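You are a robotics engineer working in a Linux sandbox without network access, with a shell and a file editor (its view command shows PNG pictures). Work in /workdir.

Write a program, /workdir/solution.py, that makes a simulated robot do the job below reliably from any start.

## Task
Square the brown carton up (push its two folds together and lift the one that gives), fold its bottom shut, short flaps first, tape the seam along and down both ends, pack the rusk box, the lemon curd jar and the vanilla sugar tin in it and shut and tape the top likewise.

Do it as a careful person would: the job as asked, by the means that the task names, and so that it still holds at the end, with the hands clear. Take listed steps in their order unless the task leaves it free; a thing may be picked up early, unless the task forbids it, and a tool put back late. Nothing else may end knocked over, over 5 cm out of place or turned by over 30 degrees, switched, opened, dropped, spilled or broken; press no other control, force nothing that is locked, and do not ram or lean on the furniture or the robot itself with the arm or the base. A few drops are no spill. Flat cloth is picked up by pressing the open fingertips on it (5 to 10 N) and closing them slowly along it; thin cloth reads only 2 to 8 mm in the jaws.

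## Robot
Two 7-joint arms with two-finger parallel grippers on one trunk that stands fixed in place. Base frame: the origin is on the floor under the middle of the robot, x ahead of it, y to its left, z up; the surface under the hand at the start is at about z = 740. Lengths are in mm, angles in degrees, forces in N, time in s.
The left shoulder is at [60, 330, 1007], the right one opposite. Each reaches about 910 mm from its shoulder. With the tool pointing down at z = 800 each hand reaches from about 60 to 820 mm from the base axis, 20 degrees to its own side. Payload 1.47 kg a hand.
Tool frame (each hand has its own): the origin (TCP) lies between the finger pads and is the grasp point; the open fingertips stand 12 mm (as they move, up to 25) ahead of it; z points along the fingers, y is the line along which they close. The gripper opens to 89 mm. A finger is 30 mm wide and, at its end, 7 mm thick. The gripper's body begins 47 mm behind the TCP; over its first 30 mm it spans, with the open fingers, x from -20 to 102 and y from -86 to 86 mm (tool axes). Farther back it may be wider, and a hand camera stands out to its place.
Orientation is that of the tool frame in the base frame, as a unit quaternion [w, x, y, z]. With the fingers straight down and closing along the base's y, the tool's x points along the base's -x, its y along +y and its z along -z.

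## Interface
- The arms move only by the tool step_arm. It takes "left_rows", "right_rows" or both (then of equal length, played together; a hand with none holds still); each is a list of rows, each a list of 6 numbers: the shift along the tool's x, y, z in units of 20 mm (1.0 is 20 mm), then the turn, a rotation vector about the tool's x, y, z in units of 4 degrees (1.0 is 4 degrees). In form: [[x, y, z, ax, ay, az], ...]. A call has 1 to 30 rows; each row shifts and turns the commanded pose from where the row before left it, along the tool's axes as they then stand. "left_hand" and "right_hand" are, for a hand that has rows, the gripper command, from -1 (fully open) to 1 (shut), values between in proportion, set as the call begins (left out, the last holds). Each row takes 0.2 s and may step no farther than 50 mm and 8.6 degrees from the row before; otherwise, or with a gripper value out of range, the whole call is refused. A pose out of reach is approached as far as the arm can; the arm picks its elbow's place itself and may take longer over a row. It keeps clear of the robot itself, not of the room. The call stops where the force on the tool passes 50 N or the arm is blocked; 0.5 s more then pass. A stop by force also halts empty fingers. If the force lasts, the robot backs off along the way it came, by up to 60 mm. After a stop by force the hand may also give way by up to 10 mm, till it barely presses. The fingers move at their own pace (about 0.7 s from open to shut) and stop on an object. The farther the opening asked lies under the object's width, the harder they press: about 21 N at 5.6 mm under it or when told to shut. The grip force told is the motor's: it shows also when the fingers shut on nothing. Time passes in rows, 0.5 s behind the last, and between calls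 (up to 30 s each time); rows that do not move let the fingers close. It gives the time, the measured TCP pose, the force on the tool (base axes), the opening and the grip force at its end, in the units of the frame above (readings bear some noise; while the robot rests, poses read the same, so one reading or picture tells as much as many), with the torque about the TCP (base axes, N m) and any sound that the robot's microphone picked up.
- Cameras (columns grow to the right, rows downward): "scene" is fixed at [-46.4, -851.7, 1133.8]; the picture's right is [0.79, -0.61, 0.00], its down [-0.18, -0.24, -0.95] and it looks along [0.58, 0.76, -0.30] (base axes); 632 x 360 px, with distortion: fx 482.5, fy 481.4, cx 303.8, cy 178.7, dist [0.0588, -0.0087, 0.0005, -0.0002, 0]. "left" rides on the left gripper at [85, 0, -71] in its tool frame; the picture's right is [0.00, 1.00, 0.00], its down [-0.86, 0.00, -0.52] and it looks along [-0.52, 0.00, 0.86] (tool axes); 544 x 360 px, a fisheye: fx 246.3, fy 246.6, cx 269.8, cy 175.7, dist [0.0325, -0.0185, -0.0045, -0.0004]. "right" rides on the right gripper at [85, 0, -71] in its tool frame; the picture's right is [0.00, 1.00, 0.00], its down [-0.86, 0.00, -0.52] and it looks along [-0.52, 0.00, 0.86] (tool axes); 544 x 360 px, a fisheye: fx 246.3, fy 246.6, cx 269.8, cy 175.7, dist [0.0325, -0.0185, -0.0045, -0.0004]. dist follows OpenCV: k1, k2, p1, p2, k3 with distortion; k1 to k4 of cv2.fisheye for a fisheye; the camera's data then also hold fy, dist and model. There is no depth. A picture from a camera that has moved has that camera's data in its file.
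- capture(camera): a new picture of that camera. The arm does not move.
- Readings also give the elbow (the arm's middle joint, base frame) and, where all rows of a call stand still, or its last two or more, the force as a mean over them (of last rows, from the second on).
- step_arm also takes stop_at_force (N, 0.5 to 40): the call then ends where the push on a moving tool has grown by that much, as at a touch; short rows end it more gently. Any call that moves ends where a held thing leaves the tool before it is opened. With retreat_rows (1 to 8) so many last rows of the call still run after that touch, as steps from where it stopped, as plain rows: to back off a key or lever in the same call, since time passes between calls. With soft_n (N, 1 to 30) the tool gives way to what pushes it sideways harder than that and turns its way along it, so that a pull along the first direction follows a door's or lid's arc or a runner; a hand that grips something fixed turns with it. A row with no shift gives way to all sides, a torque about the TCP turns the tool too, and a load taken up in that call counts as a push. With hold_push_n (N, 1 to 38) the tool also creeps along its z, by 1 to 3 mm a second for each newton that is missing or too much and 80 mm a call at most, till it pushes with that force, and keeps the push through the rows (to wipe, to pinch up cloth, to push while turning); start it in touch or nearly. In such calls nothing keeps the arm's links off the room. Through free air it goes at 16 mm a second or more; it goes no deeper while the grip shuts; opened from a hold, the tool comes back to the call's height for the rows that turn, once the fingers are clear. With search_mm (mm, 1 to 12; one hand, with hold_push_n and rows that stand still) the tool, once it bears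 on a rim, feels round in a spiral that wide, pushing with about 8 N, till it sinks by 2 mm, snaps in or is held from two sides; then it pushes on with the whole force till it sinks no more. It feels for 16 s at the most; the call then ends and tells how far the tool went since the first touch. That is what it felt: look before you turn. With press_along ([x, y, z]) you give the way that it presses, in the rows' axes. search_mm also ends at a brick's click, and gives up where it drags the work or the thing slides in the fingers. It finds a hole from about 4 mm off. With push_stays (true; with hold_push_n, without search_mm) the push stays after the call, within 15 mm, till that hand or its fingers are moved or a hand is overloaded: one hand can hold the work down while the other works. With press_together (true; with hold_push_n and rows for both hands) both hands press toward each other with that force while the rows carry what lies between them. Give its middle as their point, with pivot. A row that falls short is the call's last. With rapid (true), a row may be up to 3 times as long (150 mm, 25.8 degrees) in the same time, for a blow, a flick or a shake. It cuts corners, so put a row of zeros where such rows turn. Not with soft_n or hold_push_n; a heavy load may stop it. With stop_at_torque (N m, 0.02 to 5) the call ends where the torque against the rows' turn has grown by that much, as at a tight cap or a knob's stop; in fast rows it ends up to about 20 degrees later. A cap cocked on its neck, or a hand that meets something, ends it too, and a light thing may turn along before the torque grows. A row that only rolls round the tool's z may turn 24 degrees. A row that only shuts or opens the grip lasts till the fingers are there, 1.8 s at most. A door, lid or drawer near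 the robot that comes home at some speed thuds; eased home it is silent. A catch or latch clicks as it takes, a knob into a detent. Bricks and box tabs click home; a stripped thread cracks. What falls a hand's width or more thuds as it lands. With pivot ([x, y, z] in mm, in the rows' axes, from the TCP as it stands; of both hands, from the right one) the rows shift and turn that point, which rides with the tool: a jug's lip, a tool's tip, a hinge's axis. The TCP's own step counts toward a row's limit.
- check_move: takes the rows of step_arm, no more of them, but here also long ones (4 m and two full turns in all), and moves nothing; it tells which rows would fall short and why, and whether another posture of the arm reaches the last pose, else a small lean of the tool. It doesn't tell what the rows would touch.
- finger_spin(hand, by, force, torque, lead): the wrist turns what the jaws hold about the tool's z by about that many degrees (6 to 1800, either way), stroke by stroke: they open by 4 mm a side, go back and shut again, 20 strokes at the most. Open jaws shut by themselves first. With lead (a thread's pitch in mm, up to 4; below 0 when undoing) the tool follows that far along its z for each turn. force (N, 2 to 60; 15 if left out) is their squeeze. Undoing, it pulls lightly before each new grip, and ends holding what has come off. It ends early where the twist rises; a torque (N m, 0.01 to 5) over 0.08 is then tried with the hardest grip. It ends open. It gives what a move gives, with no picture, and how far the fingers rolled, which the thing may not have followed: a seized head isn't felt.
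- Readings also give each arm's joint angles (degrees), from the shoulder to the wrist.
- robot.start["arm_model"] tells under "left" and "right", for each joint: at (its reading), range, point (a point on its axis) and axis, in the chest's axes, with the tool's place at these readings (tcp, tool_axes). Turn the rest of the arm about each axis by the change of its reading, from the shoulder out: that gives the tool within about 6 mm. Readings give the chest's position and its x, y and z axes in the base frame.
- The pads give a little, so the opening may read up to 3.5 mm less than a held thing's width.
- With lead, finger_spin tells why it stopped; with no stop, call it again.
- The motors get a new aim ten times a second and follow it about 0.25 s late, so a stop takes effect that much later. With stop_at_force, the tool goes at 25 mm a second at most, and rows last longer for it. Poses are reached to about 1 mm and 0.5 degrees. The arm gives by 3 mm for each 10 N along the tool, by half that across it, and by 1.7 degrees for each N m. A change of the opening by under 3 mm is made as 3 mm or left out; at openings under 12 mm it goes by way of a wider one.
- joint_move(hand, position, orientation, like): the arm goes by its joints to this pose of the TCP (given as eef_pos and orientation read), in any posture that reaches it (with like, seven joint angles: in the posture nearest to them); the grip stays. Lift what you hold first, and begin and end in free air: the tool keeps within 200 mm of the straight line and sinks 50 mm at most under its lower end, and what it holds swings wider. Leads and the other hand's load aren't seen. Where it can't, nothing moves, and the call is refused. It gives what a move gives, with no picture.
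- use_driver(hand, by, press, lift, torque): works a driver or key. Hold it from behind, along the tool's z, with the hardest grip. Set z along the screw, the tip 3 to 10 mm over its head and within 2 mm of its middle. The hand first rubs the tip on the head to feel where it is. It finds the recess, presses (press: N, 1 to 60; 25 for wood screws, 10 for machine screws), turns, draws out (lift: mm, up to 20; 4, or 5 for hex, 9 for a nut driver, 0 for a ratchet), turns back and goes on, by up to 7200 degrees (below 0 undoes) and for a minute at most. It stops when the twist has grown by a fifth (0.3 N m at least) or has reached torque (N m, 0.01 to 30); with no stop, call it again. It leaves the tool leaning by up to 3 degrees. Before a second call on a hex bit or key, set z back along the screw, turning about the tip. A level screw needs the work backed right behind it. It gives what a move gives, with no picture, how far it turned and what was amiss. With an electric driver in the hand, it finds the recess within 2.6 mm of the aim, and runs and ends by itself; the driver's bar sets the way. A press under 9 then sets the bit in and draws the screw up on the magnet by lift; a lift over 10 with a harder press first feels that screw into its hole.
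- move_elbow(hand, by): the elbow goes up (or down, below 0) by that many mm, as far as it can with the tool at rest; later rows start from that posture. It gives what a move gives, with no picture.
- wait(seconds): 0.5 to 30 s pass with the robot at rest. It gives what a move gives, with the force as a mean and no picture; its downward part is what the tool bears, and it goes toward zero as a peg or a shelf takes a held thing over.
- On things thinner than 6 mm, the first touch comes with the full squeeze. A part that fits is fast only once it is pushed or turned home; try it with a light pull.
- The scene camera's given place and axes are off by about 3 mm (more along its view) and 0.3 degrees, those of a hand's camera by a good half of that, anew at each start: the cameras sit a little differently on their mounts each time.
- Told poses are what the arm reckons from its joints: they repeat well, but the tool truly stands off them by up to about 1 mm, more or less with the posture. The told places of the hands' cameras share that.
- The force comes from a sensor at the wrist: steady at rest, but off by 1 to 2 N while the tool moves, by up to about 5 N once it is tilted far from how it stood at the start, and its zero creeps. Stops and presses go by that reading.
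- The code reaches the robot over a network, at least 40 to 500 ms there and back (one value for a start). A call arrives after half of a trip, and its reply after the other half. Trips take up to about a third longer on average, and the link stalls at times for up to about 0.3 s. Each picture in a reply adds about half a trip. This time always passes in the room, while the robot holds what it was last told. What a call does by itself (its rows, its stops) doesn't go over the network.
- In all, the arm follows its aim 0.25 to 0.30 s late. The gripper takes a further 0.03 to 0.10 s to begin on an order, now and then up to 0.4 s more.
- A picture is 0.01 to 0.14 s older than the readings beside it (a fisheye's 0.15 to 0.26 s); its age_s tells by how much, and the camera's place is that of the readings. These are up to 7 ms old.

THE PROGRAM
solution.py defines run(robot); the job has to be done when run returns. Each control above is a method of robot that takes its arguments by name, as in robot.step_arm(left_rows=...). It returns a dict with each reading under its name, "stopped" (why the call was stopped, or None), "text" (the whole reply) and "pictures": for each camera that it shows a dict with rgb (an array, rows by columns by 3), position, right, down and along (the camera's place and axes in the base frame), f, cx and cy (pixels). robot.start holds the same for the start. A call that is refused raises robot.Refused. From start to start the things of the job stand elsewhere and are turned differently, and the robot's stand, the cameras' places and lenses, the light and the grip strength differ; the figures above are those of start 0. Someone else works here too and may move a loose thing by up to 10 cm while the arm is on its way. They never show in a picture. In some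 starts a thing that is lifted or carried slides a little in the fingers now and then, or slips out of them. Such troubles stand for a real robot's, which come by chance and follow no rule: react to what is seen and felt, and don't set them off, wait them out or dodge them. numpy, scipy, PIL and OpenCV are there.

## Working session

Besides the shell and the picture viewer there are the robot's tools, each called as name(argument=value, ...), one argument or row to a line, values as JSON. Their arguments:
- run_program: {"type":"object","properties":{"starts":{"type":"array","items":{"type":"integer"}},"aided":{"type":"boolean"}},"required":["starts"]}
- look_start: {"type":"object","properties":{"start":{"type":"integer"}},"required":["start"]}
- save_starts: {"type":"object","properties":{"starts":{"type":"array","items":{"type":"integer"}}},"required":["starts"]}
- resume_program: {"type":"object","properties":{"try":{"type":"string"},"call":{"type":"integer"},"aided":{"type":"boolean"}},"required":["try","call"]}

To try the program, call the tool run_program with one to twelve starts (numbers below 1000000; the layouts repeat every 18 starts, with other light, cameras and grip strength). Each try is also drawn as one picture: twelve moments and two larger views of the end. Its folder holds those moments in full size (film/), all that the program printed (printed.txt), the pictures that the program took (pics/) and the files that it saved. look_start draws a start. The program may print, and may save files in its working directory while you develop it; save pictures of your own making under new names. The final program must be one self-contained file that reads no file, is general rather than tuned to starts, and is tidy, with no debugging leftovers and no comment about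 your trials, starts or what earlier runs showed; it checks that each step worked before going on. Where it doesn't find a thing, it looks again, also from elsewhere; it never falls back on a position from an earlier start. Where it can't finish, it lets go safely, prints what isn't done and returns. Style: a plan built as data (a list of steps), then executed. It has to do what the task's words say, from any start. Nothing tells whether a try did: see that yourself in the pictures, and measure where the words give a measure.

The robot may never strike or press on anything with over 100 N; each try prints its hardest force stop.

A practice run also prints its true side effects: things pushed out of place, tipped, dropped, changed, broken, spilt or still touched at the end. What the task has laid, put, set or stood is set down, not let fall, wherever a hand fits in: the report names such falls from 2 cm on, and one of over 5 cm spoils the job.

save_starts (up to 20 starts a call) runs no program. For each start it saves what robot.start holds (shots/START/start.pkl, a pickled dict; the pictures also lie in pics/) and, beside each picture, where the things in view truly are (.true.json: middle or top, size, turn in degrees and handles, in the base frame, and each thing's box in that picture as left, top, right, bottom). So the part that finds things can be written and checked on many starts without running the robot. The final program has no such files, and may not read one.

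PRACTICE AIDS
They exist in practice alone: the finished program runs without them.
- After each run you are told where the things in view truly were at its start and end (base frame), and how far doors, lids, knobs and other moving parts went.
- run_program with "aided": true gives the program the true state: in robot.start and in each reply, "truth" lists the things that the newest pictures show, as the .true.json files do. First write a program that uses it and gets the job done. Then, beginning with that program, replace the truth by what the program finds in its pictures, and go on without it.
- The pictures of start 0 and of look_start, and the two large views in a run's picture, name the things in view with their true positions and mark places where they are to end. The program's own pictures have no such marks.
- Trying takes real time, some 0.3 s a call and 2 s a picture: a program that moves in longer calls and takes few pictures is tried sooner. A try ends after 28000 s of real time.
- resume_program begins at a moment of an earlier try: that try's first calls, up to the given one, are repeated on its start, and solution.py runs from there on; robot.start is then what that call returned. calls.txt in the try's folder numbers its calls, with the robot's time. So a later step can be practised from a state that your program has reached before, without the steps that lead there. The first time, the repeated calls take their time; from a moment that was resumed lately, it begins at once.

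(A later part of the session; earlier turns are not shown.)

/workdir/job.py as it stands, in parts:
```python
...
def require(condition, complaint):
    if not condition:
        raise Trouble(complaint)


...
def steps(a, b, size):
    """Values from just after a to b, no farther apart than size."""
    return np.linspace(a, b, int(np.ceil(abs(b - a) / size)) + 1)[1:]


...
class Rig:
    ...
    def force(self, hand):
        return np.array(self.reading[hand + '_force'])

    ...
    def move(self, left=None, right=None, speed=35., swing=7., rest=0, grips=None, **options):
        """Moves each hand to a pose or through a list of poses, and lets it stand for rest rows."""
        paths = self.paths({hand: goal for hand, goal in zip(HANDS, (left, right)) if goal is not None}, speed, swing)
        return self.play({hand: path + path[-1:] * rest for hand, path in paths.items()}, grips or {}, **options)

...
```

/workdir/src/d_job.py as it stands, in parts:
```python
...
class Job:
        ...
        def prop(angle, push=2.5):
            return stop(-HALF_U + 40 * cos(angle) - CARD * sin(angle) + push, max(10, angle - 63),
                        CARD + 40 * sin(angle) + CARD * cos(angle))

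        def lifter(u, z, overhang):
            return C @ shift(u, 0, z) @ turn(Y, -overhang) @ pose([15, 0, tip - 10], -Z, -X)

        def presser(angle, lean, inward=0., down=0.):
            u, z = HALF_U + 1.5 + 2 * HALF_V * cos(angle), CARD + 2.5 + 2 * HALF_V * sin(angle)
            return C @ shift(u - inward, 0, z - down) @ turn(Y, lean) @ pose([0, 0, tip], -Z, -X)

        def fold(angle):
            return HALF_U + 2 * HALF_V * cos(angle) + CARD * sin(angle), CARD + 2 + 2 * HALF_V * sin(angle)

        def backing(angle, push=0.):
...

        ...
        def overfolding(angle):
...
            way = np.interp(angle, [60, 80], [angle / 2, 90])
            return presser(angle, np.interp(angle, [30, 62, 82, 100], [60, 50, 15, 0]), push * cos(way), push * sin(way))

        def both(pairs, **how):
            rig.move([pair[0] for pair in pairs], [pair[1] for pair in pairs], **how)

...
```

```bash
cd /workdir; cat src/d_job.py
```

```text
# ---------------------------------------------------------------- the job

WORK_YAW = -97.
SHUT_TIP = np.array([[a * x, b * y, z] for x, y, z in ((15, 6, 24.6), (8, 12.5, 17))
                     for a in (1, -1) for b in (1, -1)])
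CARRY_GRIP = pose(HANDLE, [sin(47), 0, -cos(47)], X)
DRAG_GRIP = pose(HANDLE, -Z, X)
SET_ROWS = 10
ASIDE = turn(Y, -28)

# where each good stands in the carton: u, v, the height of the floor, the tool's heading and its lean to that side
PLACES = {'rusk box': (0, 4, -LONG_HINGE, 90, -13), 'lemon curd jar': (71, -11, -SHORT_HINGE, 147, 17),
          'vanilla sugar tin': (-71, -11, -SHORT_HINGE, 33, 17)}


def on_flap(tool, hinge, outward, angle, radius, off=0., inside=False):
    """The shut fingertips, turned like tool, on a flap that is folded in by angle; in the carton's frame."""
    along = Z * cos(angle) - outward * sin(angle)
    normal = (outward * cos(angle) + Z * sin(angle)) * (-1 if inside else 1)
    tip = np.array([0, 0, tip_length(0)])
    depth = -(((SHUT_TIP - tip) @ tool[:3, :3].T) @ normal).min()
    return touching(tool, tip, hinge + radius * along + normal * (depth + off + (0 if inside else CARD)))


class Job:
    def __init__(self, robot):
        self.rig = Rig(robot)
        self.eyes = Eyes(self.rig)
        self.flat = self.box = self.gun = self.gun_home = self.spot = self.in_hand = self.hold = None
        self.goods = {}

    # ---- looking round

    def survey(self):
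        self.flat = self.eyes.flat_carton()
        self.gun_home = self.gun = self.eyes.gun()
        self.goods = {name: self.eyes.good(name) for name in GOODS}
        x = float(np.clip(self.flat[0, 3] - 80, 425, 440))
        self.spot = np.array([x, self.clear_of_goods(x, WORK_YAW, END + 125, -170.)])
        self.withdraw('left')

    def clear_of_goods(self, x, yaw, distance, most):
        """The y, at most the given one, of a carton's middle that has all goods that far off its left."""
        u = toward(yaw)
        return min([most] + [(T[:2, 3] @ u[:2] + distance - x * u[0]) / u[1] for T in self.goods.values()])

    def withdraw(self, *hands, height=1030.):
        self.rig.travel(height, **{hand: downward([400, -500 * SIDE[hand], height], 0) for hand in hands})

    def find_box(self, state):
        rig = self.rig
        left = rig.aim['left']
        beside = at(inv(self.box), left[:3, 3])[0] + 260
        if beside > 0 and state != 'shut':
            rig.move(left=shift(-beside * self.box[:3, 0] + max(0, 920 - left[2, 3]) * Z) @ left)
        self.box = self.eyes.box(self.box, state)
        return self.box

    def feel(self, hand, place, direction, offset, wanted, free):
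        """The offset along direction, a way in the carton's frame, at which the hand at place bears with that force."""
        direction = self.box[:3, :3] @ direction
        for _ in range(12):
            self.rig.move(**{hand: shift(offset * direction) @ place}, speed=3, rest=2)
            felt = -(self.rig.force(hand) - free) @ direction
            if abs(felt - wanted) < 1.2:
                return offset
            offset += float(np.clip((wanted - felt) * 0.6, -3, 3))
        raise Trouble(f'the {hand} hand does not find the carton')

    # ---- the tape gun

    def drag_gun(self, *way):
        rig = self.rig
        self.gun = self.eyes.gun(self.gun)
        grip = self.gun @ DRAG_GRIP
        rig.travel(900, right=raised(grip, 60), grips={'right': 50})
        rig.move(right=grip, speed=15)
        rig.take('right', HANDLE_WIDTH, 0, 'handle of the tape gun')
        rig.move(right=[raised(T @ DRAG_GRIP, 1) for T in way], speed=15, swing=3)
        self.gun = way[-1]
        rig.release('right', 45)
        rig.move(right=raised(rig.aim['right'], 60))

    def parking(self):
        hub = at(self.gun_home, HUB)
        return frame(735, hub[1] - 25, GUN_LEVEL, 5) @ shift(-HUB)

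    def park_gun(self):
        self.drag_gun(shift(10, -20, 0) @ self.gun, self.parking())

    def return_gun(self):
        self.drag_gun(shift(10, -20, 0) @ self.gun_home, self.gun_home)

    def pick_gun(self):
        rig = self.rig
        self.gun = self.eyes.gun(self.gun)
        grip = self.gun @ CARRY_GRIP
        rig.travel(880, right=raised(grip, 14), grips={'right': 44})
        rig.move(right=raised(grip, -9), speed=2, stop_at_force=4)
        rig.take('right', HANDLE_WIDTH, 0, 'handle of the tape gun')
        self.in_hand = inv(self.gun) @ rig.tool('right')
        rig.move(right=raised(self.gun, 35) @ self.in_hand, speed=8)

    def put_gun_down(self):
        rig = self.rig
        self.gun = self.parking()
        rig.move(right=self.gun_swing()[::-1] + [raised(self.gun, 35) @ self.in_hand], speed=22, swing=5)
        rig.move(right=raised(self.gun, -10) @ self.in_hand, speed=4, stop_at_force=5)
        rig.release('right', 44)
        rig.move(right=raised(rig.aim['right'], 70))
        self.in_hand = None

    def gun_swing(self):
        """The way of the hand from above the lying gun to beside the carton, its wrist going straight."""
        first, last = raised(self.gun, 130) @ self.in_hand, self.roller(200, 40, 10, 20)
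        return [between(first @ shift(WRIST), last @ shift(WRIST), s) @ shift(-WRIST) for s in np.linspace(0, 1, 7)]

    # ---- squaring up

    def slide_flat(self):
        rig = self.rig
        goal = frame(450, self.clear_of_goods(450, -90, HALF_U + 150, min(-130., self.flat[1, 3] - 15)), TABLE, -90)

        def hands(carton, height):
            return {hand: carton @ touching(downward(np.zeros(3), 90, lean, 180), [0, 0, tip_length(0)], [u, 0, height])
                    for hand, u, lean in (('left', -60, 20), ('right', 205, 0))}
        for _ in range(3):
            self.flat = self.eyes.flat_carton(self.flat)
            way, angle = gap(self.flat, goal)
            if way < 18 and angle < 6:
                return
            rig.travel(880, **hands(self.flat, 30), grips={'left': 0, 'right': 0})
            rig.move(**hands(self.flat, 2), speed=6, rest=1)
            aside = shift(0, -25, 0)
            stations = [hands(T, 2) for T in (aside @ self.flat, aside @ goal, goal)]
            rig.move(**{hand: [s[hand] for s in stations] for hand in HANDS}, speed=10, swing=2)
            rig.move(**hands(goal, 60), speed=15)
            rig.move(left=shift(0, 130, 100) @ rig.aim['left'])
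            self.flat = goal
        raise Trouble('the flat carton does not slide to where there is room')

    def square_up(self):
        rig, C = self.rig, self.flat
        tip = tip_length(60)

        def stop(u, lean, z=None):
            z = 30 * sin(lean) - 0.7 + 0.2 * (lean - 4) if z is None else z
            return C @ shift(u, 0, z) @ turn(Y, -lean) @ pose([-15, 0, tip], -Z, -X)

        def prop(angle, push=2.5):
            return stop(-HALF_U + 40 * cos(angle) - CARD * sin(angle) + push, max(10, angle - 63),
                        CARD + 40 * sin(angle) + CARD * cos(angle))

        def lifter(u, z, overhang):
            return C @ shift(u, 0, z) @ turn(Y, -overhang) @ pose([15, 0, tip - 10], -Z, -X)

        def presser(angle, lean, inward=0., down=0.):
            u, z = HALF_U + 1.5 + 2 * HALF_V * cos(angle), CARD + 2.5 + 2 * HALF_V * sin(angle)
            return C @ shift(u - inward, 0, z - down) @ turn(Y, lean) @ pose([0, 0, tip], -Z, -X)

        def fold(angle):
            return HALF_U + 2 * HALF_V * cos(angle) + CARD * sin(angle), CARD + 2 + 2 * HALF_V * sin(angle)

        def backing(angle, push=0.):
            return stop(-HALF_U + push - CARD * sin(angle), np.interp(angle, [55, 76], [4, 14]))

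        def opening(angle):
            share = np.interp(angle, [9, 16, 32], [1, 0.55, 0.1])
            u, z = fold(angle)
            return backing(angle, 25 * share), lifter(u - 16 * share, z, np.interp(angle, [10, 40], [12, 0]))

        def overfolding(angle):
            push = np.interp(angle, [32, 60, 70, 80, 90, 100, 130], [4, 2, 2.5, 5.5, 8, 7, 3])
            way = np.interp(angle, [60, 80], [angle / 2, 90])
            return presser(angle, np.interp(angle, [30, 62, 82, 100], [60, 50, 15, 0]), push * cos(way), push * sin(way))

        def both(pairs, **how):
            rig.move([pair[0] for pair in pairs], [pair[1] for pair in pairs], **how)

        rig.travel(860, raised(stop(-118, 4), 3), lifter(268, 11, 12), grips={'left': 60, 'right': 60}, speed=30)
        rig.move(left=stop(-116, 4), speed=2)
        both([opening(2)], speed=2.5, rest=1)
        both([opening(a) for a in steps(2, 16, 1.8)], speed=2.5)
        both([opening(a) for a in steps(16, 34, 3.6)], speed=10, rest=2)
        if np.linalg.norm(rig.force('right')) > 9:
            both([opening(a) for a in steps(34, 2, 4)] + [(stop(-118, 4), lifter(268, 11, 12))], speed=8)
            raise Trouble('the carton did not open')
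        both([opening(a) for a in steps(34, 76, 6)], speed=10, rest=SET_ROWS)
        both([(backing(a, 2.5), lifter(*fold(a), 0)) for a in steps(76, 14, 5)], speed=10)
        both([(stop(-120, 4, 5), lifter(285, 50, 0)), (stop(-120, 10, 50), lifter(280, 130, 0)),
              (raised(prop(45, -8), 15), presser(45, 20))], speed=20)
        rig.move(right=[presser(a, np.interp(a, [22, 45], [35, 20])) for a in steps(45, 22, 5)], speed=12)
        both([(prop(22), overfolding(22))], speed=6, swing=5)
        both([(prop(a), overfolding(a)) for a in steps(22, 92, 4)], speed=8, rest=2)
        require(rig.force('right')[2] > 5, 'the fingers lost the fold of the carton')
        rig.move(left=[prop(92, -8), raised(prop(92, -25), 50), raised(prop(92, -140), 170)], speed=25)
        rig.move(right=[overfolding(a) for a in steps(92, 132, 4)], speed=9)
        for peak in range(136, 152, 3):
            rig.move(right=overfolding(peak), speed=4, rest=2)
            if rig.force('right')[2] > 9:
                break
        require(rig.force('right')[2] > 3, 'the fingers lost the fold of the carton')
        rig.move(right=[overfolding(a) for a in (*[peak] * SET_ROWS, *steps(peak, 92, 4))], speed=9)
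        rig.move(right=raised(rig.aim['right'], 20), speed=3)
        self.box = C @ shift(0, 0, FACE)

    # ---- turning the carton over

    def roll(self, state, goal, contact, **stance):
        """Takes the carton between both hands and sets it down at goal, rolled a quarter turn away from the robot."""
        rig = self.rig
        start = self.find_box(state)
        corners = box_corners(state)

        def hands(carton, off):
            poses = {}
            for hand, side in SIDE.items():
                slope, wrist = stance[hand]
                T = pose(np.zeros(3), [-side * cos(slope), 0, -sin(slope)], -Z)
                T = touching(T, [-15, 0, tip_length(45)], [side * (END + off), 0, 0])
                poses[hand] = carton @ shift(0, *contact) @ turn(X, wrist) @ T
            return poses

        def squeeze(carton):
            return (rig.force('right') - rig.force('left')) @ carton[:3, 0] / 2

        def rolled(s):
            T = between(start, goal @ turn(X, -90), s)
            return raised(T, TABLE + 10 - at(T, corners)[:, 2].min())

        rig.travel(start[2, 3] + corners[:, 2].max() + 60, **hands(start, 32), grips={'left': 45, 'right': 45})
        rig.move(**hands(start, 18), speed=12, rest=2)
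        free, off = squeeze(start), -4.
        for _ in range(5):
            rig.move(**hands(start, off), speed=3, rest=2)
            missing = 8 - (squeeze(start) - free)
            if abs(missing) < 1.2:
                break
            off -= float(np.clip(missing * 0.7, -3, 3))
        require(abs(missing) < 3, 'the carton is not between the hands')
        path = [hands(rolled(s), off) for s in np.linspace(0, 1, 16)]
        rig.move(**{hand: [p[hand] for p in path] for hand in HANDS}, speed=16, swing=6, rest=2)
        held = squeeze(goal) - free > 3
        end = goal @ turn(X, -90)
        rig.move(**hands(raised(end, -0.5), off), speed=4, rest=1)
        rig.move(**{hand: [T, raised(T, 60)] for hand, T in hands(end, 22).items()}, speed=15)
        self.box = goal
        require(held, 'the carton slipped from between the hands')

    def stand_on_top_flaps(self):
        self.roll('tube', frame(*self.spot, TABLE + ON_FLAPS, WORK_YAW), (0, 38), left=(31, 52), right=(32, 45))

    def lay_on_side(self):
        self.roll('taped bottom up', frame(468, self.spot[1] - 10, TABLE + FACE, WORK_YAW), (-38, 0), left=(36, 47), right=(32, 20))

    def stand_on_bottom(self):
        self.roll('taped on side', frame(*self.spot, TABLE + ON_BOTTOM, WORK_YAW), (-29, 38), left=(49, 50), right=(38, 50))

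    # ---- flaps

    def fold_short_flaps(self, state, peak):
        rig = self.rig
        F = self.find_box(state)

        def tips(angles, off=0.):
            return {hand: [F @ on_flap(downward(np.zeros(3), 90 - 90 * side, np.interp(a, [110, 150], [15, 6]), 90 - 90 * side),
                                       np.array([side * HALF_U, 0, SHORT_HINGE]), side * X, a,
                                       np.interp(a, [110, 165], [52, 42]), off) for a in angles]
                    for hand, side in SIDE.items()}
        start = tips([0], 14)
        rig.travel(F[2, 3] + ON_FLAPS + 45, start['left'][0], start['right'][0], grips={'left': 0, 'right': 0})
        rig.move(**tips([0, *steps(0, peak, 8), *[peak] * SET_ROWS, *steps(peak, 55, 10)]), speed=9)
        rig.move(**{hand: shift(F[:3, :3] @ [side * 45, 0, 80]) @ rig.aim[hand] for hand, side in SIDE.items()}, speed=20)

    def fold_long_flaps(self, state, first):
        rig = self.rig
        F = self.find_box(state)
        clear = F[2, 3] + ON_FLAPS + 45

        def fork(height):
            T = downward(np.zeros(3), 90, 12, 90)
            return F @ touching(T, [15, 0, tip_length(89)], [0, 48, SHORT_HINGE + height])

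        def near(angle, bite=0.):
            T = ASIDE @ downward(np.zeros(3), -90, np.interp(angle, [0, 55], [12, 25]), -90)
            hinge = np.array([-45, -HALF_V, LONG_HINGE])
            if angle > 65:
                return F @ on_flap(T, hinge, -Y, angle, np.interp(angle, [65, 73], [74, 47]))
            along, outer = Z * cos(angle) + Y * sin(angle), Z * sin(angle) - Y * cos(angle)
            bite *= np.interp(angle, [35, 62], [1, 0])
            return F @ touching(T, [0, 6, tip_length(0)], hinge + (FLAP - bite) * along + CARD * outer)

        def far(angle, off=0.):
            T = downward(np.zeros(3), 90, np.interp(angle, [0, 70], [12, 25]), 90)
            return F @ on_flap(T, np.array([88, HALF_V, LONG_HINGE]), Y, angle, np.interp(angle, [40, 90], [60, 55]), off)

        rig.travel(clear, near(first, -20), fork(50), grips={'left': 0, 'right': 89})
        free = rig.force('left')
        rig.move(near(first, -3), fork(-5), speed=6, rest=1)
        bite = self.feel('left', near(first), -Z, 2., 6, free)
        rig.move(left=[near(a, bite) for a in (*steps(first, 65, 5), *steps(65, 73, 2), *steps(73, 90, 5))]
                 + [self.holder(-45, -42, -15)], speed=7, rest=2)
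        require((rig.force('left') - free)[2] > 5, 'the first long flap did not go down')
        rig.move(right=fork(40), speed=10)
        rig.travel(clear, right=far(first, 25), grips={'right': 0})
        rig.move(right=[far(a) for a in (first, *steps(first, 90, 8))] + [far(90, -8)], speed=9)
        self.hold = self.holder(35, -6, -9, 30)
        rig.move(left=[self.holder(-45, -42, -2), self.holder(35, -6, 0, 30), self.hold], speed=6, rest=1)
        rig.move(right=shift(F[:3, :3] @ [30, 30, 70]) @ rig.aim['right'], speed=12)

    def holder(self, u, v, height, lean=25.):
        """The left hand with its fingertips' lower edge that high above the shut flaps."""
        T = ASIDE @ downward(np.zeros(3), -90, lean, -90)
        return self.box @ touching(T, [15, 6, tip_length(0)], [u, v, ON_BOTTOM + height])

    def bend_long_flaps(self, state, first, peak, last):
        """Pushes both long flaps at once from the first angle to the peak, and lets them spring back to the last."""
        rig = self.rig
        F = self.find_box(state)

        def tip(side, angle, off):
            T = (ASIDE if side < 0 else np.eye(4)) @ downward(np.zeros(3), 0, 15, 90 * side)
            hinge = np.array([-25, side * HALF_V, LONG_HINGE])
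            if peak < first:
                return on_flap(T, hinge, side * Y, angle, 62, off, inside=True)
            edge = hinge + FLAP * (Z * cos(angle) - side * Y * sin(angle)) + side * (CARD + off) * Y
            return touching(T, [0, 12.5 * side, tip_length(0) - 16], edge)

        def tips(angles, off=0.):
            return {hand: [F @ tip(side, a, off) for a in angles] for hand, side in SIDE.items()}
        start = tips([first], 9 if peak < first else 22)
        for hand in ('right', 'left'):
            rig.travel(F[2, 3] + ON_FLAPS + 45, **{hand: start[hand][0]}, grips={hand: 0})
        rig.move(**tips([first, *steps(first, peak, 8), *[peak] * SET_ROWS, *steps(peak, last, 10)]), speed=9)
        rig.move(**{hand: raised(rig.aim[hand], 70) for hand in HANDS}, speed=20)

    # ---- taping

    def roller(self, u, height, tilt, v=0.):
        """The hand that holds the roller at u and that high above the shut flaps, the handle tilted ahead.

        Beside the seam the gun leans back over it, which keeps the wrist in reach."""
        gun = pose(np.zeros(3), Y, -Z * cos(tilt) - X * sin(tilt))
        return self.box @ shift(u, v, ON_BOTTOM + height) @ turn(X, v / 8) @ gun @ self.in_hand

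    def lay_tape(self):
        rig = self.rig
        self.find_box('shut')
        self.pick_gun()
        wall, top = END + ROLLER, ROLLER
        rig.move(right=self.gun_swing() + [self.roller(150, 30, 10, 72), self.roller(-50, 30, 10, 72),
                                           self.roller(-wall - 30, 20, 12, 20)], speed=24, swing=5)
        rig.move(left=self.hold, right=self.roller(-wall - 14, -FIRST_LEG, 8), speed=12, rest=2)
        rig.settle('right')
        free = rig.force('right')

        start = -wall + self.feel('right', self.roller(-wall, -FIRST_LEG, 8), X, -2., 4.5, free)
        rig.move(right=[self.roller(start, 19, 8), self.roller(-END + 8, 19, 10), self.roller(-END + 10, 9, 10)], speed=4)
        level = top - self.feel('right', self.roller(-END + 12, top, 10), -Z, 5., 8, free)
        rig.move(left=[raised(self.hold, 18), self.holder(-20, -68, 8, 32), self.holder(-20, -68, -7, 32)], speed=10)
        rig.move(right=[self.roller(20, level, 25), self.roller(END - 10, level - 2, 52)], speed=7, swing=3)
        rig.move(right=[self.roller(wall, level - 2, 52), self.roller(wall + 5, level - 6, 52), self.roller(wall + 4, -22, 52)],
                 speed=3)
        finish = wall - self.feel('right', self.roller(wall, -22, 52), -X, 0., 4.5, free)
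        self.finish = finish

    def last_leg(self):
        self.rig.move(right=self.roller(self.finish, -LAST_LEG, 52), speed=4, rest=2)

    def cut(self, tilt):
        self.rig.move(right=self.roller(self.finish, -LAST_LEG, tilt), swing=2, rest=2)

    def leave_tape(self):
        rig = self.rig
        wall = END + ROLLER
        rig.move(right=[self.roller(wall + 40, -LAST_LEG, 36), self.roller(wall + 60, 0, 20)], speed=8, swing=4, rest=2)
        rig.move(left=[self.holder(-20, -68, 10, 32), self.holder(-150, -66, 110)], speed=20)

    # ---- packing

    def pack(self, name):
        rig = self.rig
        F = self.find_box('splayed')
        u, v, floor, heading, lean = PLACES[name]
        length, width, height = GOODS[name]
        place = F @ frame(u, v, floor, heading)
        grip = downward([4 if length > width else 0, 0, 28], 0, lean, 0) @ shift(0, 0, -16)

        def choose(hand):
            good = self.goods[name]
            others = [T for other, T in self.goods.items() if other != name and T[2, 3] == BOARD]
            yaws = yaw_of(good) + np.arange(0, 360, 180 if length > width else 15)

            def cost(T):
                fingers = at(T, [[0, 44, 0], [0, -44, 0]])
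                room = min([50] + [np.linalg.norm(p - other[:3, 3]) for p in fingers for other in others])
                body = at(inv(F) @ T @ grip, HAND_BALLS[:, :3])
                spare = np.linalg.norm(np.maximum(abs(body) - [END, FACE + 60, ON_FLAPS], 0), axis=1) - HAND_BALLS[:, 3]
                room = min(room, spare.min() + 25)
                return (max(-40, strain(hand, T @ grip), strain(hand, raised(T @ grip, 150)), strain(hand, raised(place @ grip, 150)))
                        + 2 * (50 - room) + max(0, at(T, 130, 0, 0)[0] - 600) / 3 + gap(T, place)[1] / 30)
            return min(((cost(T), hand, T) for T in (frame(*good[:3, 3], yaw) for yaw in yaws)), key=lambda option: option[0])

        _, hand, T = min(map(choose, HANDS), key=lambda option: option[0])
        clear = F[2, 3] + ON_FLAPS + 70
        self.withdraw('right' if hand == 'left' else 'left')
        for _ in range(4):
            rig.travel(clear, **{hand: raised(T @ grip, 75)}, grips={hand: width + 20})
            self.goods[name] = self.eyes.good(name, self.goods[name], hand)
            aimed, T = T, choose(hand)[2]
            clear = BOARD + 110
            if gap(aimed, T)[0] < 10:
                break
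        rig.travel(clear, **{hand: raised(T @ grip, 35)})
        rig.move(**{hand: T @ grip}, speed=8)
        rig.take(hand, width - 1, width - 9, name)
        rig.travel(F[2, 3] + ON_FLAPS + 65, **{hand: raised(place @ grip, 150)}, speed=25)
        rig.move(**{hand: raised(place @ grip, 12)}, speed=12)
        rig.move(**{hand: raised(place @ grip, -8)}, speed=2, stop_at_force=3)
        rig.release(hand, width + 6)
        rig.move(**{hand: raised(rig.aim[hand], 160)}, speed=15)
        self.goods[name] = place


def box_corners(state):
    low, high = {'tube': (-ON_FLAPS, ON_FLAPS), 'taped bottom up': (-ON_FLAPS, ON_BOTTOM),
                 'taped on side': (-ON_FLAPS, ON_BOTTOM)}[state]
    lying = state != 'taped bottom up'
    return np.array([[u, h, w] if lying else [u, w, h]
                     for u in (-END, END) for w in (-FACE, FACE) for h in (low, high)])
```

```bash
cd /workdir; cat dev.py tmp/main_plan.py lg.sh build.sh src/c_eyes.py; cat shots.py
```

```text
"""dev wrapper: builds job.py from src/, truth-driven eyes, logging, resume at step boundaries"""
import sys,os,pickle,json,time,importlib.util
sys.path.insert(0,'/workdir')
import numpy as np
import job as J
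from job import *
np.set_printoptions(precision=1,suppress=True,linewidth=200)
def tdict(t):
    if isinstance(t,dict): t=t.get('things',t)
    return {x['name'].replace('brown carton ',''):x for x in (t or [])}
def brief(T):
    c=T.get('brown carton')
    return (f"{c['centre']} {c['yaw']} {c['tilt']} " if c else '')+' '.join(f"{''.join(w[0] for w in k.split()) if 'bottom' not in k else k[0]+'Bf'}={x['now']:.0f}" for k,x in sorted(T.items()) if 'now' in x)
class Counter:
    def __init__(s,robot): s.r=robot;s.n=0;s.start=robot.start;s.Refused=robot.Refused;s.last=None;s.moved=0;s.shots=[];s.tag=''
    def __getattr__(s,k):
        f=getattr(s.r,k)
        def g(**a):
            r=f(**a);s.n+=1;s.last=r
            if k=='capture':
                s.shots.append(dict(n=s.n,tag=s.tag,cam=a['camera'],pic=r['pictures'][a['camera']],truth=r.get('truth')))
                pickle.dump(s.shots[-1],open(f'shot_{s.n:03d}.pkl','wb'))
            elif k!='check_move':
                s.moved=s.n
                hs=[h for h in HANDS if h+'_rows' in a or a.get('hand')==h]
                print(f"  #{s.n} t{r['clock']:.0f} {k[:4]}{len(a.get(hs[0]+'_rows',[])) if hs else ''}",*[f"{h[0]}:{np.array(r[h+'_eef_pos']).round().astype(int)} F{np.array(r[h+'_force'])} w{r[h+'_width']:.0f} q{np.array(r[h+'_joint angles']).round().astype(int)}".replace('  ',' ').replace('  ',' ') for h in hs],(r['stopped'] or '')[:90],*[l for l in r['text'].split('\n') if 'sound' in l.lower()])
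            return r
        return g
def GUNVIEW(rig): return 0
class TrueEyes(J.Eyes):
    def __init__(s,rig): s.rig=rig
    def T(s,cams=('right',),need=None):
        out={}
        for c in cams:
            s.rig.picture(c);out.update(tdict(s.rig.robot.last.get('truth')))
            if need and need in out: break
        return out
    def view(s,hand,point,heading,height,clear=0):
        cam=np.array(point,float)+height*Z+0.27*height*toward(heading)
        s.rig.travel(clear,**{hand:downward(cam-85*toward(heading)-71*Z,heading)})
    def boxview(s,prior,state):
        top=FACE if state in('tube','taped on side') else ON_BOTTOM+(20 if state=='shut' else 0) if state in('shut','taped bottom up') else ON_FLAPS-15
        s.view('right',at(prior,*((90,35) if state=='shut' else (15,8)),top),yaw_of(prior)+90,230,prior[2,3]+top+70)
    def flat_carton(s,prior=None):
        if prior is None: c=tdict(s.rig.robot.start['truth'])['brown carton']
        else:
            s.rig.robot.tag='flat';s.view('right',at(prior,75,0,0),0,330,900);c=s.T()['brown carton']
        return frame(*c['centre'][:2],TABLE,c['yaw'])
    def gun(s,prior=None):
        if prior is None:
            c=tdict(s.rig.robot.start['truth']).get('red tape gun')
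            if c is None: s.view('right',[450,-550,TABLE],0,350,1000);c=s.T()['red tape gun']
        else:
            s.rig.robot.tag='gun';s.view('right',at(prior,-175,45,0),yaw_of(prior),200,GUNVIEW(s.rig));c=s.T()['red tape gun']
        return frame(*c['centre'][:2],GUN_LEVEL,c['yaw'])@shift(141.5,-50.5,0)
    def good(s,name,prior=None,hand=None):
        if prior is None: c=tdict(s.rig.robot.start['truth'])[name]
        else:
            s.rig.robot.tag='good '+name;c=s.T((hand,))[name]
        return frame(*c['centre'][:2],TABLE+10,c['yaw'])
    def box(s,prior,state):
        s.rig.robot.tag='box '+state
        s.boxview(prior,state)
        T=s.T(('right','scene','left'),'brown carton');print('   TRUE',state,brief(T))
        c=T['brown carton'];yaw=yaw_of(prior)+wrap(c['yaw']-yaw_of(prior),180)
        F=frame(*c['centre'][:2],prior[2,3],yaw)
        if 45<c['tilt']<135: F=min((F@shift(0,d,0) for d in (76.6,-76.6)),key=lambda A:gap(A,prior)[0])
        print('   off prior',at(inv(prior),F[:3,3]),round(yaw-yaw_of(prior),1));return F
import clear
TRACE=set()
def watch(job):
    rig=job.rig;play=rig.play
    def logged(paths,grips,**o):
        w={h:grips.get(h,rig.width(h)) for h in HANDS};n=len(next(iter(paths.values())));d=[];g=[];low=[]
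        for k in [*range(0,n,2),n-1]:
            T={h:paths[h][k] if h in paths else rig.aim[h] for h in HANDS}
            d.append(clear.hands(T['left'],w['left'],T['right'],w['right']))
            if job.in_hand is not None:
                G=at(T['right']@inv(job.in_hand),clear.GUN)
                g.append(clear.tree(int(w['left']/5)*5).query(at(inv(T['left']),G))[0].min())
        if min(d)<25 or (g and min(g)<25): print(f'   ! hands {min(d):.0f} at row {2*np.argmin(d)}/{n}',f'gun-left {min(g):.0f} at {2*np.argmin(g)}' if g else '')
        r=play(paths,grips,**o)
        if rig.robot.step in TRACE:
            rig.robot.tag='trace';rig.picture('scene');print('      >',brief(tdict(rig.robot.last.get('truth'))))
        return r
    rig.play=logged
def session(robot,plan,resume=None,eyes=TrueEyes):
    """plan: list of (method name,args...) or callables; resume=(run, step index)"""
    out=sys.stdout;sys.stdout=open('log.txt','w',buffering=1)
    try: _session(robot,plan,resume,eyes)
    finally:
        sys.stdout=out;L=open('log.txt').read().split('\n')
        print([l for l in L if l.startswith('==')][-1][:90],*[l[:130] for l in L if l.startswith(('TROUBLE','DROP'))],sep='\n')
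def _session(robot,plan,resume,eyes):
    R=Counter(robot);job=J.Job(R)
    if eyes: job.eyes=eyes(job.rig)
    first=0;saved={};watch(job)
    if resume:
        saved=pickle.load(open(f'/workdir/runs/{resume[0]}/states.pkl','rb'));first=resume[1]
        saved={k:v for k,v in saved.items() if k<=first}
        n,aim,state=pickle.loads(saved[first]);R.n=R.moved=n;job.rig.aim=aim;job.__dict__.update(state)
    for i,st in enumerate(plan):
        if i<first: continue
        saved[i]=pickle.dumps((R.moved,job.rig.aim,{k:v for k,v in job.__dict__.items() if k not in('rig','eyes')}))
        pickle.dump(saved,open('states.pkl','wb'))
        R.step=i;print(f'== step {i} (resume call {R.moved})',st if not callable(st) else st.__name__)
        try:
            st(job) if callable(st) else getattr(job,st[0])(*st[1:])
        except Trouble as e:
            print('TROUBLE',e,'|',job.rig.reading['text'][:300].replace('\n',' '))
            R.tag='trouble'
            for c in('scene','left','right'): job.rig.picture(c);print('   TRUE',brief(tdict(R.last.get('truth'))))
            return
    saved[len(plan)]=pickle.dumps((R.moved,job.rig.aim,{k:v for k,v in job.__dict__.items() if k not in('rig','eyes')}))
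    pickle.dump(saved,open('states.pkl','wb'));print(f'== end {len(plan)} (resume call {R.moved})')
def peek(job,cams=('scene',)):
    job.rig.robot.tag='peek'
    for c in cams: job.rig.picture(c);print('   TRUE',brief(tdict(job.rig.robot.last.get('truth'))))
import sys; sys.path.insert(0,'/workdir')
from dev import *
def retry(*st):
    def step(j):
        for k in range(3):
            try: return getattr(j,st[0])(*st[1:])
            except Dropped as e: print('DROP',e)
    step.__name__=str(st);step.step=st;return step
TAPE=[('lay_tape',),('last_leg',),peek,('cut',38),('cut',33),('leave_tape',),lambda j:peek(j,('scene','left')),('put_gun_down',)]
PLAN=[('survey',),('park_gun',),('slide_flat',),('square_up',),('stand_on_top_flaps',),('fold_short_flaps','bottom up',145),('fold_long_flaps','bottom short',0),*TAPE,
 ('lay_on_side',),('stand_on_bottom',),('bend_long_flaps','open',0,-97,-40),*[retry('pack',n) for n in GOODS],('bend_long_flaps','splayed',-47,14,-18),
 ('fold_short_flaps','open',122),('fold_long_flaps','top short',-7),*TAPE,('return_gun',),('withdraw','left','right')]
def run(robot): session(robot,PLAN)
#!/bin/bash
# lg.sh run_start from to [q] : log of steps
f=$(ls -d /workdir/runs/$1*|head -1)/log.txt
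if [ -n "$4" ]; then sed -n "/== step $2 /,/== step $3 /p" $f | cut -c1-220; else sed -n "/== step $2 /,/== step $3 /p" $f | sed 's/q\[[^]]*\]//g; s/ [a-z]*[Bt]f=-\?0//g; s/stopped in row/S/; s/\.0,/,/g' | cut -c1-170; fi
#!/bin/sh
cd /workdir && cat src/[a-z]_*.py > job.py && python -c "import job"
# ---------------------------------------------------------------- seeing
class Eyes:
    def __init__(self, rig):
        self.rig = rig


"""shots.py run [indices] [crop l t r b] : montage of the pickled shots of a run -> tmp/v.png"""
import sys,glob,pickle
from PIL import Image,ImageDraw
def sheet(run,pick=None,crop=None,scale=1.,cols=3,out='/workdir/tmp/v.png'):
    fs=sorted(glob.glob(f'/workdir/runs/{run}*/shot_*.pkl'))
    S=[pickle.load(open(f,'rb')) for f in fs]
    S=[s for s in S if pick is None or (pick(s) if callable(pick) else s['n'] in pick)]
    ims=[]
    for s in S:
        im=Image.fromarray(s['pic']['rgb'])
        if crop: im=im.crop(crop)
        im=im.resize((int(im.width*scale),int(im.height*scale)),Image.LANCZOS);ImageDraw.Draw(im).text((3,3),f"{s['n']} {s['cam']} {s['tag']}",fill='yellow');ims.append(im)
    w,h=max(i.width for i in ims),max(i.height for i in ims)
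    o=Image.new('RGB',(w*min(cols,len(ims)),h*((len(ims)+cols-1)//cols)))
    for k,i in enumerate(ims): o.paste(i,(k%cols*w,k//cols*h))
    o.save(out);print([s['n'] for s in S])
```

```bash
cd /workdir; ./lg.sh 053_start3 3 4 | cut -c1-220
```

```text
== step 3 (resume call 17) ('square_up',)
  #19 t53 step17 l:[449 6 765] F[-0.7 0.2 -0.1] w60  r:[ 450 -410 764] F[-0.2 0.1 0.5] w60  
      > [449, -129, 742.0] -90.0 0 bw=178 lw=2
  #21 t54 step2 l:[450 3 762] F[-0.9 0.2 -0.3] w60  
      > [449, -129, 742.0] -90.0 0 bw=178 lw=2
  #23 t58 step14 l:[452 -6 761] F[-5.9 36.5 15.2] w63  r:[ 448 -403 765] F[ -0.1 -33.4 1.4] w60  
      > [449, -131, 742.0] -91.0 0 bw=178 lw=2
  #25 t62 step16 l:[452 -6 762] F[-1.9 17.4 6. ] w61  r:[ 449 -398 801] F[ 0.2 -19.5 3.3] w60  
      > [450, -132, 742.0] -90.0 0 bw=164 lw=16
  #27 t65 step7 l:[450 -1 762] F[-0.9 2.7 0.3] w60  r:[ 449 -384 836] F[ 0. -3.2 0.4] w60  S 5 (left hand): the held thing left the tool; the commanded pose is now the 
  #28 t66 step4 l:[450 -1 762] F[0.6 6.2 1.1] w60  r:[ 449 -379 841] F[ 0.3 -4.9 1.2] w60  
      > [449, -129, 742.0] -90.0 0 bw=146 lw=34
  #30 t72 step24 l:[449 1 765] F[-0.4 1.6 -1.6] w59  r:[ 449 -291 903] F[ 0.2 -1.6 0.3] w60  
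      > [448, -131, 745.0] -90.0 2 bw=100 lw=80
  #32 t78 step26 l:[448 -4 762] F[-0.3 3.2 1. ] w60  r:[ 449 -400 793] F[ 0.1 -3.3 1.4] w60  
      > [448, -131, 742.0] -90.0 0 bw=164 lw=16
  #34 t82 step11 l:[449 -19 807] F[-0.5 -0.2 -0.2] w60  r:[ 450 -353 872] F[-0.2 -1.1 -0.3] w60  
      > [448, -131, 742.0] -90.0 0 bw=164 lw=16
  #36 t85 step10 r:[ 450 -390 819] F[-0.3 -0.7 -0.7] w60  
      > [448, -131, 742.0] -90.0 0 bw=164 lw=16
  #38 t87 step6 l:[449 -40 780] F[-0.2 0.5 -0.4] w60  r:[ 449 -393 811] F[ 0. -1. -0.3] w60  
      > [448, -131, 742.0] -90.0 0 bw=164 lw=16
  #40 t94 step30 l:[449 -6 799] F[-0.3 0.4 -0.1] w60  r:[ 449 -271 908] F[ 0. -0.8 -0.5] w60  
  #41 t96 step8 l:[449 5 794] F[-0.5 0.1 -0.5] w60  r:[ 449 -236 909] F[ 0. -0.5 -0.2] w60  
      > [448, -131, 742.0] -90.0 0 bw=164 lw=16
TROUBLE the fingers lost the fold of the carton | clock: 96.5 left_eef_pos: [448.9, 4.9, 794.5] left_orientation: [0.18, 0.683, 0.685, -0.176] left_force: [-0.5, 0.1, -0.
   TRUE [448, -131, 742.0] -90.0 0 bw=164 lw=16
   TRUE [448, -131, 742.0] -90.0 0 bw=164 lw=16
   TRUE [448, -131, 742.0] -90.0 0 bw=164 lw=16
```

```bash
cd /workdir; ls runs | tail -12 | tr '\n' ' '; ./lg.sh 052_start3 3 4 | cut -c1-150 | tail -32; ls tmp/*.py | tr '\n' ' '; which git
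```

```text
047_start0 048_start0 049_start0 050_start16 050_start3 050_start6 051_start3 052_start16 052_start3 052_start6 053_start16 053_start3 tmp/hdr.py tmp/leaf.py tmp/main_plan.py tmp/pack.py tmp/pack2.py tmp/pack3.py tmp/reach.py tmp/rect.py tmp/s024.py tmp/scan2.py tmp/stance.py tmp/stance2.py sed: can't read /workdir/runs/052_start3/log.txt: No such file or directory
which: no git in (/usr/local/sbin:/usr/local/bin:/usr/sbin:/usr/bin:/sbin:/bin)
```

```bash
cd /workdir; ./lg.sh 053_start16 3 4 | cut -c1-150 | sed -n '7,20p'; cat clear.py; cat dry.py
```

```text
      > [453, -330, 742.0] -91.0 0 bw=176 lw=4
  #25 t65 step16 l:[ 456 -203 762] F[ 0.8 13.7 7.3] w60  r:[ 451 -594 806] F[ 0.6 -18.7 3.1] w60  
      > [454, -329, 742.0] -91.0 0 bw=162 lw=18
  #27 t68 step7 l:[ 452 -197 762] F[0.9 2.6 3.8] w60  r:[ 451 -575 843] F[ 0.3 -5.2 0.6] w60  
      > [451, -325, 743.0] -90.0 0 bw=147 lw=33
  #29 t72 step24 l:[ 451 -193 764] F[0.3 2.6 1.5] w60  r:[ 450 -487 903] F[ 0.1 -1.9 0.3] w60  S 17 (left hand): the held thing left the tool; the com
  #30 t76 step11 l:[ 451 -193 765] F[ 0.1 2.1 -1.3] w60  r:[ 450 -487 902] F[ 0.3 -2.2 1.2] w60  
      > [450, -325, 745.0] -90.0 2 bw=102 lw=78 rw=78
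  #32 t82 step26 l:[ 451 -198 762] F[0. 0.1 0.2] w60  r:[ 451 -596 792] F[ 0.3 -0.1 -0.1] w60  
      > [450, -326, 742.0] -90.0 0 bw=149 lw=31
  #34 t86 step11 l:[ 451 -213 807] F[-0.2 0.2 0.3] w60  r:[ 452 -549 872] F[-0.3 0.9 -0.3] w60  
      > [450, -326, 742.0] -90.0 0 bw=149 lw=31 rw=31
  #36 t89 step10 r:[ 451 -586 819] F[-0.3 1.7 0. ] w60  
      > [450, -324, 742.0] -90.0 0 bw=158 lw=22
"""gripper outline and clearances (dev only)"""
import itertools,functools
import numpy as np
from scipy.spatial import cKDTree
from job import at,tip_length,inv
def box(x,y,z,s=9):
    g=[np.linspace(a,b,max(2,int(abs(b-a)/s)+2)) for a,b in (x,y,z)]
    P=np.array(list(itertools.product(*g)))
    return P[np.any([(P[:,i]==g[i][0])|(P[:,i]==g[i][-1]) for i in range(3)],0)]
@functools.lru_cache(None)
def outline(w):
    tl=tip_length(w);K=np.interp(w,[0,45,89],[52,72,87]);kz=np.interp(w,[0,45,89],[-42,-50,-68]);P=[]
    for s in (1,-1):
        P+=[box((-15,15),(s*w/2,s*(w/2+6.5)),(tl-39,tl),6),box((-8,8),(s*w/2,s*(w/2+12.5)),(tl-39,tl-7.6)),box((-10,10),(s*30,s*K),(kz-15,kz+8))]
    P+=[box((-22,32),(-50,50),(-123,-45),12),box((-58,-32),(-16,16),(-123,-76)),box((74,105),(-14,14),(-100,-62))]
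    a=np.radians(np.arange(0,360,20));P+=[np.c_[48*np.cos(a),48*np.sin(a),0*a+z] for z in range(-130,-300,-15)]
    return np.vstack(P)
@functools.lru_cache(None)
def tree(w): return cKDTree(outline(w))
def hands(L,wl,R,wr):
    return tree(int(wl/5)*5).query(at(inv(L)@R,outline(int(wr/5)*5)))[0].min()
a=np.radians(np.arange(0,360,15))
GUN=np.vstack([np.c_[-106+54.5*np.cos(a),58.5+54.5*np.sin(a),0*a+z] for z in(-29,0,26)]+[box((-295,-163),(22,44),(-14,14)),box((-60,12),(-12,28),(-29,26))])
def lowest(T,w): return at(T,outline(int(w/5)*5))[:,2].min()
"""kinematic dry run of the plan on the 18 layouts: clearances and reach (dev only)"""
import sys,pickle,traceback
sys.path.insert(0,'/workdir')
import numpy as np,job as J,clear,lay,kin,dev
from job import *
def boxdist(P,T,half):
    Q=abs(at(inv(T),P))-half
    return (np.linalg.norm(np.maximum(Q,0),axis=1)+np.minimum(Q.max(1),0)).min()
class Fake:
    class Refused(Exception): pass
    def __init__(s,n):
        s.start=pickle.load(open(f'/workdir/shots/{n}/start.pkl','rb'));s.T=lay.things(n);s.tag=''
        c=s.T['brown carton']['centre']
        s.T.setdefault('red tape gun',dict(centre=[460,c[1]-380,770],yaw=5))
        s.T.setdefault('carton leaflet',dict(centre=[c[0]+300,c[1]+200,873],yaw=-90))
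class DryEyes(dev.TrueEyes):
    def flat_carton(s,prior=None):
        if prior is None: c=s.rig.robot.T['brown carton'];return frame(*c['centre'][:2],TABLE,c['yaw'])
        s.view('right',at(prior,75,0,0),0,330,900);return prior
    def gun(s,prior=None):
        if prior is None:
            s.view('right',[450,-550,TABLE],0,350,1000);c=s.rig.robot.T['red tape gun'];return frame(*c['centre'][:2],GUN_LEVEL,c['yaw'])@shift(141.5,-50.5,0)
        s.view('right',at(prior,-175,45,0),yaw_of(prior),200,0);return prior
    def good(s,name,prior=None,hand=None):
        c=s.rig.robot.T[name];return frame(*c['centre'][:2],BOARD,c['yaw'])
    def box(s,prior,state):
        s.boxview(prior,state);return prior
def twist(h,T,q):
    axis=np.cross(-Z,T[:3,2]);tilt=axis/(np.linalg.norm(axis)+1e-9)*np.arccos(np.clip(-T[2,2],-1,1))
    t=-SIDE[h]*(bearing(Rotation.from_rotvec(-tilt).apply(T[:3,0]))-bearing(at(T,0,0,-200)-SHOULDER[h]))
    q=q.copy();q[6]+=wrap(t-q[6]);return q
def links(h,T,swivel):
    S=SHOULDER[h];W=at(T,0,0,-270);d=np.linalg.norm(W-S);a=(W-S)/d;l1,l2=298,min(425,max(400,d-290));p=(d*d+l1*l1-l2*l2)/2/d
    up=unit(Z-a*a[2]);E=S+p*a+np.sqrt(max(l1*l1-p*p,0))*(cos(swivel)*up+sin(swivel)*np.cross(a,up))
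    pts=[S,E,W,at(T,0,0,-100)];return np.vstack([np.linspace(a,b,12) for a,b in zip(pts,pts[1:])])
def armgap(T):
    return min(np.linalg.norm(links('left',T['left'],-s)[:,None]-links('right',T['right'],s)[None],axis=-1).min() for s in (-15,0))
def dry(n,plan,eyes=DryEyes,only=None):
    R=Fake(n);job=J.Job(R);rig=job.rig;job.eyes=eyes(rig);rig.reading=dict(R.start)
    arms={h:kin.Arm(R.start,h) for h in HANDS};q={h:arms[h].q0.copy() for h in HANDS};W={h:89 for h in HANDS}
    rig.tool=lambda h:rig.aim[h];rig.joints=lambda h:q[h];rig.width=lambda h:W[h];rig.force=lambda h:np.zeros(3);rig.torque=lambda h:np.zeros(3)
    J.require=lambda c,m:None
    job.feel=lambda hand,place,d,o,w,f:(rig.move(**{hand:shift(o*(job.box[:3,:3]@d))@place}),o)[1]
    worst={};st=dict(step='',rows=0,travel=False);tr=rig.travel
    def travel(*a,**k):
        st['travel']=True
        try: return tr(*a,**k)
        finally: st['travel']=False
    rig.travel=travel
    def note(kind,val,limit):
        if val<limit:
            f=[x for x in traceback.extract_stack() if x.filename.endswith('job.py') and x.name not in('move','travel','play','grip')]
            key=(st['step'],kind,f[-1].name+':'+str(f[-1].lineno) if f else '');worst[key]=min(worst.get(key,1e9),val)
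    L=R.T['carton leaflet'];LT=frame(*L['centre'][:2],740,L['yaw'])@shift(0,-96,0)@turn(X,-27)@shift(0,0,148)
    def play(paths,grips,**o):
        cnt=len(next(iter(paths.values())));st['rows']+=cnt+3*(1+cnt//30);W.update(grips)
        for k in [*range(1,cnt,2),cnt-1]:
            T={h:paths[h][k] if h in paths else rig.aim[h] for h in HANDS}
            note('hands',clear.hands(T['left'],W['left'],T['right'],W['right']),12)
            note('arms',armgap(T),150)
            for h in paths:
                P=at(T[h],clear.outline(int(W[h]/5)*5))
                if h=='right' and job.in_hand is not None:
                    G=at(T['right']@inv(job.in_hand),clear.GUN);P=np.vstack([P,G])
                    note('gun-left',clear.tree(int(W['left']/5)*5).query(at(inv(T['left']),G))[0].min(),12)
                q[h]=twist(h,T[h],q[h]);R_=np.linalg.norm(at(T[h],0,0,-270)-SHOULDER[h])
                note(h+' reach',700-R_,0);note(h+' near',R_-275,0)
                note(h+' j7',158-abs(q[h][6]),0)
                note(h+' table',P[:,2].min()-740,-9 if 'tape' in st['step'] or 'gun' in st['step'] else -.5);note(h+' leaflet',boxdist(P,LT,[210,3,150]),20)
                for name,G in job.goods.items():
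                    if name not in st['step'] and (G[2,3]==BOARD or 'pack' in st['step']): note(h+' '+name,boxdist(P,G@shift(0,0,21),np.array(GOODS[name])/2*[.9,.9,1]),6)
                if job.gun is not None and job.in_hand is None and 'gun' not in st['step'] and 'tape' not in st['step']:
                    note(h+' gun',clear.tree(int(W[h]/5)*5).query(at(inv(T[h])@job.gun,clear.GUN))[0].min(),15)
                if (st['travel'] or job.in_hand is not None and h=='right' and cnt>55) and job.box is not None and k<cnt-4 and k>3:
                    z=job.box[2,3]-740;half=[END,ON_FLAPS,FACE] if abs(z-FACE)<1 else [END,FACE,ON_BOTTOM if st.get('shut') else ON_FLAPS]
                    note(h+' box',boxdist(P,job.box,half),8)
        for h in paths: rig.aim[h]=paths[h][-1]
        return False
    rig.play=play;rig.release=lambda h,w:W.update({h:w});rig.take=lambda h,w,o,n:W.update({h:w})
    for i,s in enumerate(plan):
        s=getattr(s,'step',s)
        if callable(s): continue
        st['step']=f'{i} '+' '.join(map(str,s));st['shut']=s[0] in('lay_tape','leave_tape','put_gun_down','lay_on_side','return_gun','withdraw','cut')
        try: getattr(job,s[0])(*s[1:])
        except Trouble as e: print(n,st['step'],'TROUBLE',e,[x.lineno for x in traceback.extract_tb(e.__traceback__)],[rig.aim[h][:3,3].round() for h in HANDS],[q[h].round() for h in HANDS]);break
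    return worst,st['rows']*.2,job
if __name__=='__main__':
    import solution
    allw={}
    for n in [int(a) for a in sys.argv[1:]] or range(18):
        w,t,job=dry(n,solution.PLAN);print(n,job.spot.round(),f'{t:.0f}s',end=' | ',flush=True)
        for k,v in w.items(): allw.setdefault(k,[]).append((round(v),n))
    print()
    for k,v in sorted(allw.items(),key=lambda x:int(x[0][0].split()[0]))[:70]: print(*k,sep=' | ',end=' ');print(len(v),sorted(v)[:4])
```

```bash
cd /workdir; python - <<'E'
p='src/d_job.py';s=open(p).read()
old=s[s.index("        both([(backing(a, 2.5), lifter(*fold(a), 0))"):s.index("        require(rig.force('right')[2] > 5, 'the fingers lost the fold of the carton')")]
new='''        both([(backing(a, 1), lifter(*fold(a), 0)) for a in steps(76, 14, 5)], speed=10)
        both([(backing(14, -2), lifter(285, 50, 0)), (backing(14, -2), lifter(280, 130, 0)), (backing(14), presser(45, 20))], speed=20)
        rig.move(right=[presser(a, np.interp(a, [14, 45], [35, 20])) for a in steps(45, 14, 5)], speed=12)
        both([(backing(14, 2.5), overfolding(14))], speed=6, swing=5)
        both([(backing(a, 2.5), overfolding(a)) for a in steps(14, 77, 4)]
             + [(prop(a), overfolding(a)) for a in steps(77, 92, 3)], speed=8, rest=2)
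'''
s=s.replace(old,new)
s=s.replace("def prop(angle, push=2.5):","def prop(angle, push=1.5):")
s=s.replace("np.interp(angle, [32, 60, 70, 80, 90, 100, 130], [4, 2, 2.5, 5.5, 8, 7, 3])","np.interp(angle, [32, 60, 68, 77, 90, 100, 130], [4, 2, 2.5, 6, 8, 7, 3])")
s=s.replace("way = np.interp(angle, [60, 80], [angle / 2, 90])","way = np.interp(angle, [60, 77], [angle / 2, 90])")
open(p,'w').write(s)
E
./build.sh; cat solution.py | tail -3
```

```text
 ('lay_on_side',),('stand_on_bottom',),('bend_long_flaps','open',0,-97,-40),*[retry('pack',n) for n in GOODS],('bend_long_flaps','splayed',-47,14,-18),
 ('fold_short_flaps','open',122),('fold_long_flaps','top short',-7),*TAPE,('return_gun',),('withdraw','left','right')]
def run(robot): TRACE.add(3);session(robot,PLAN)
```

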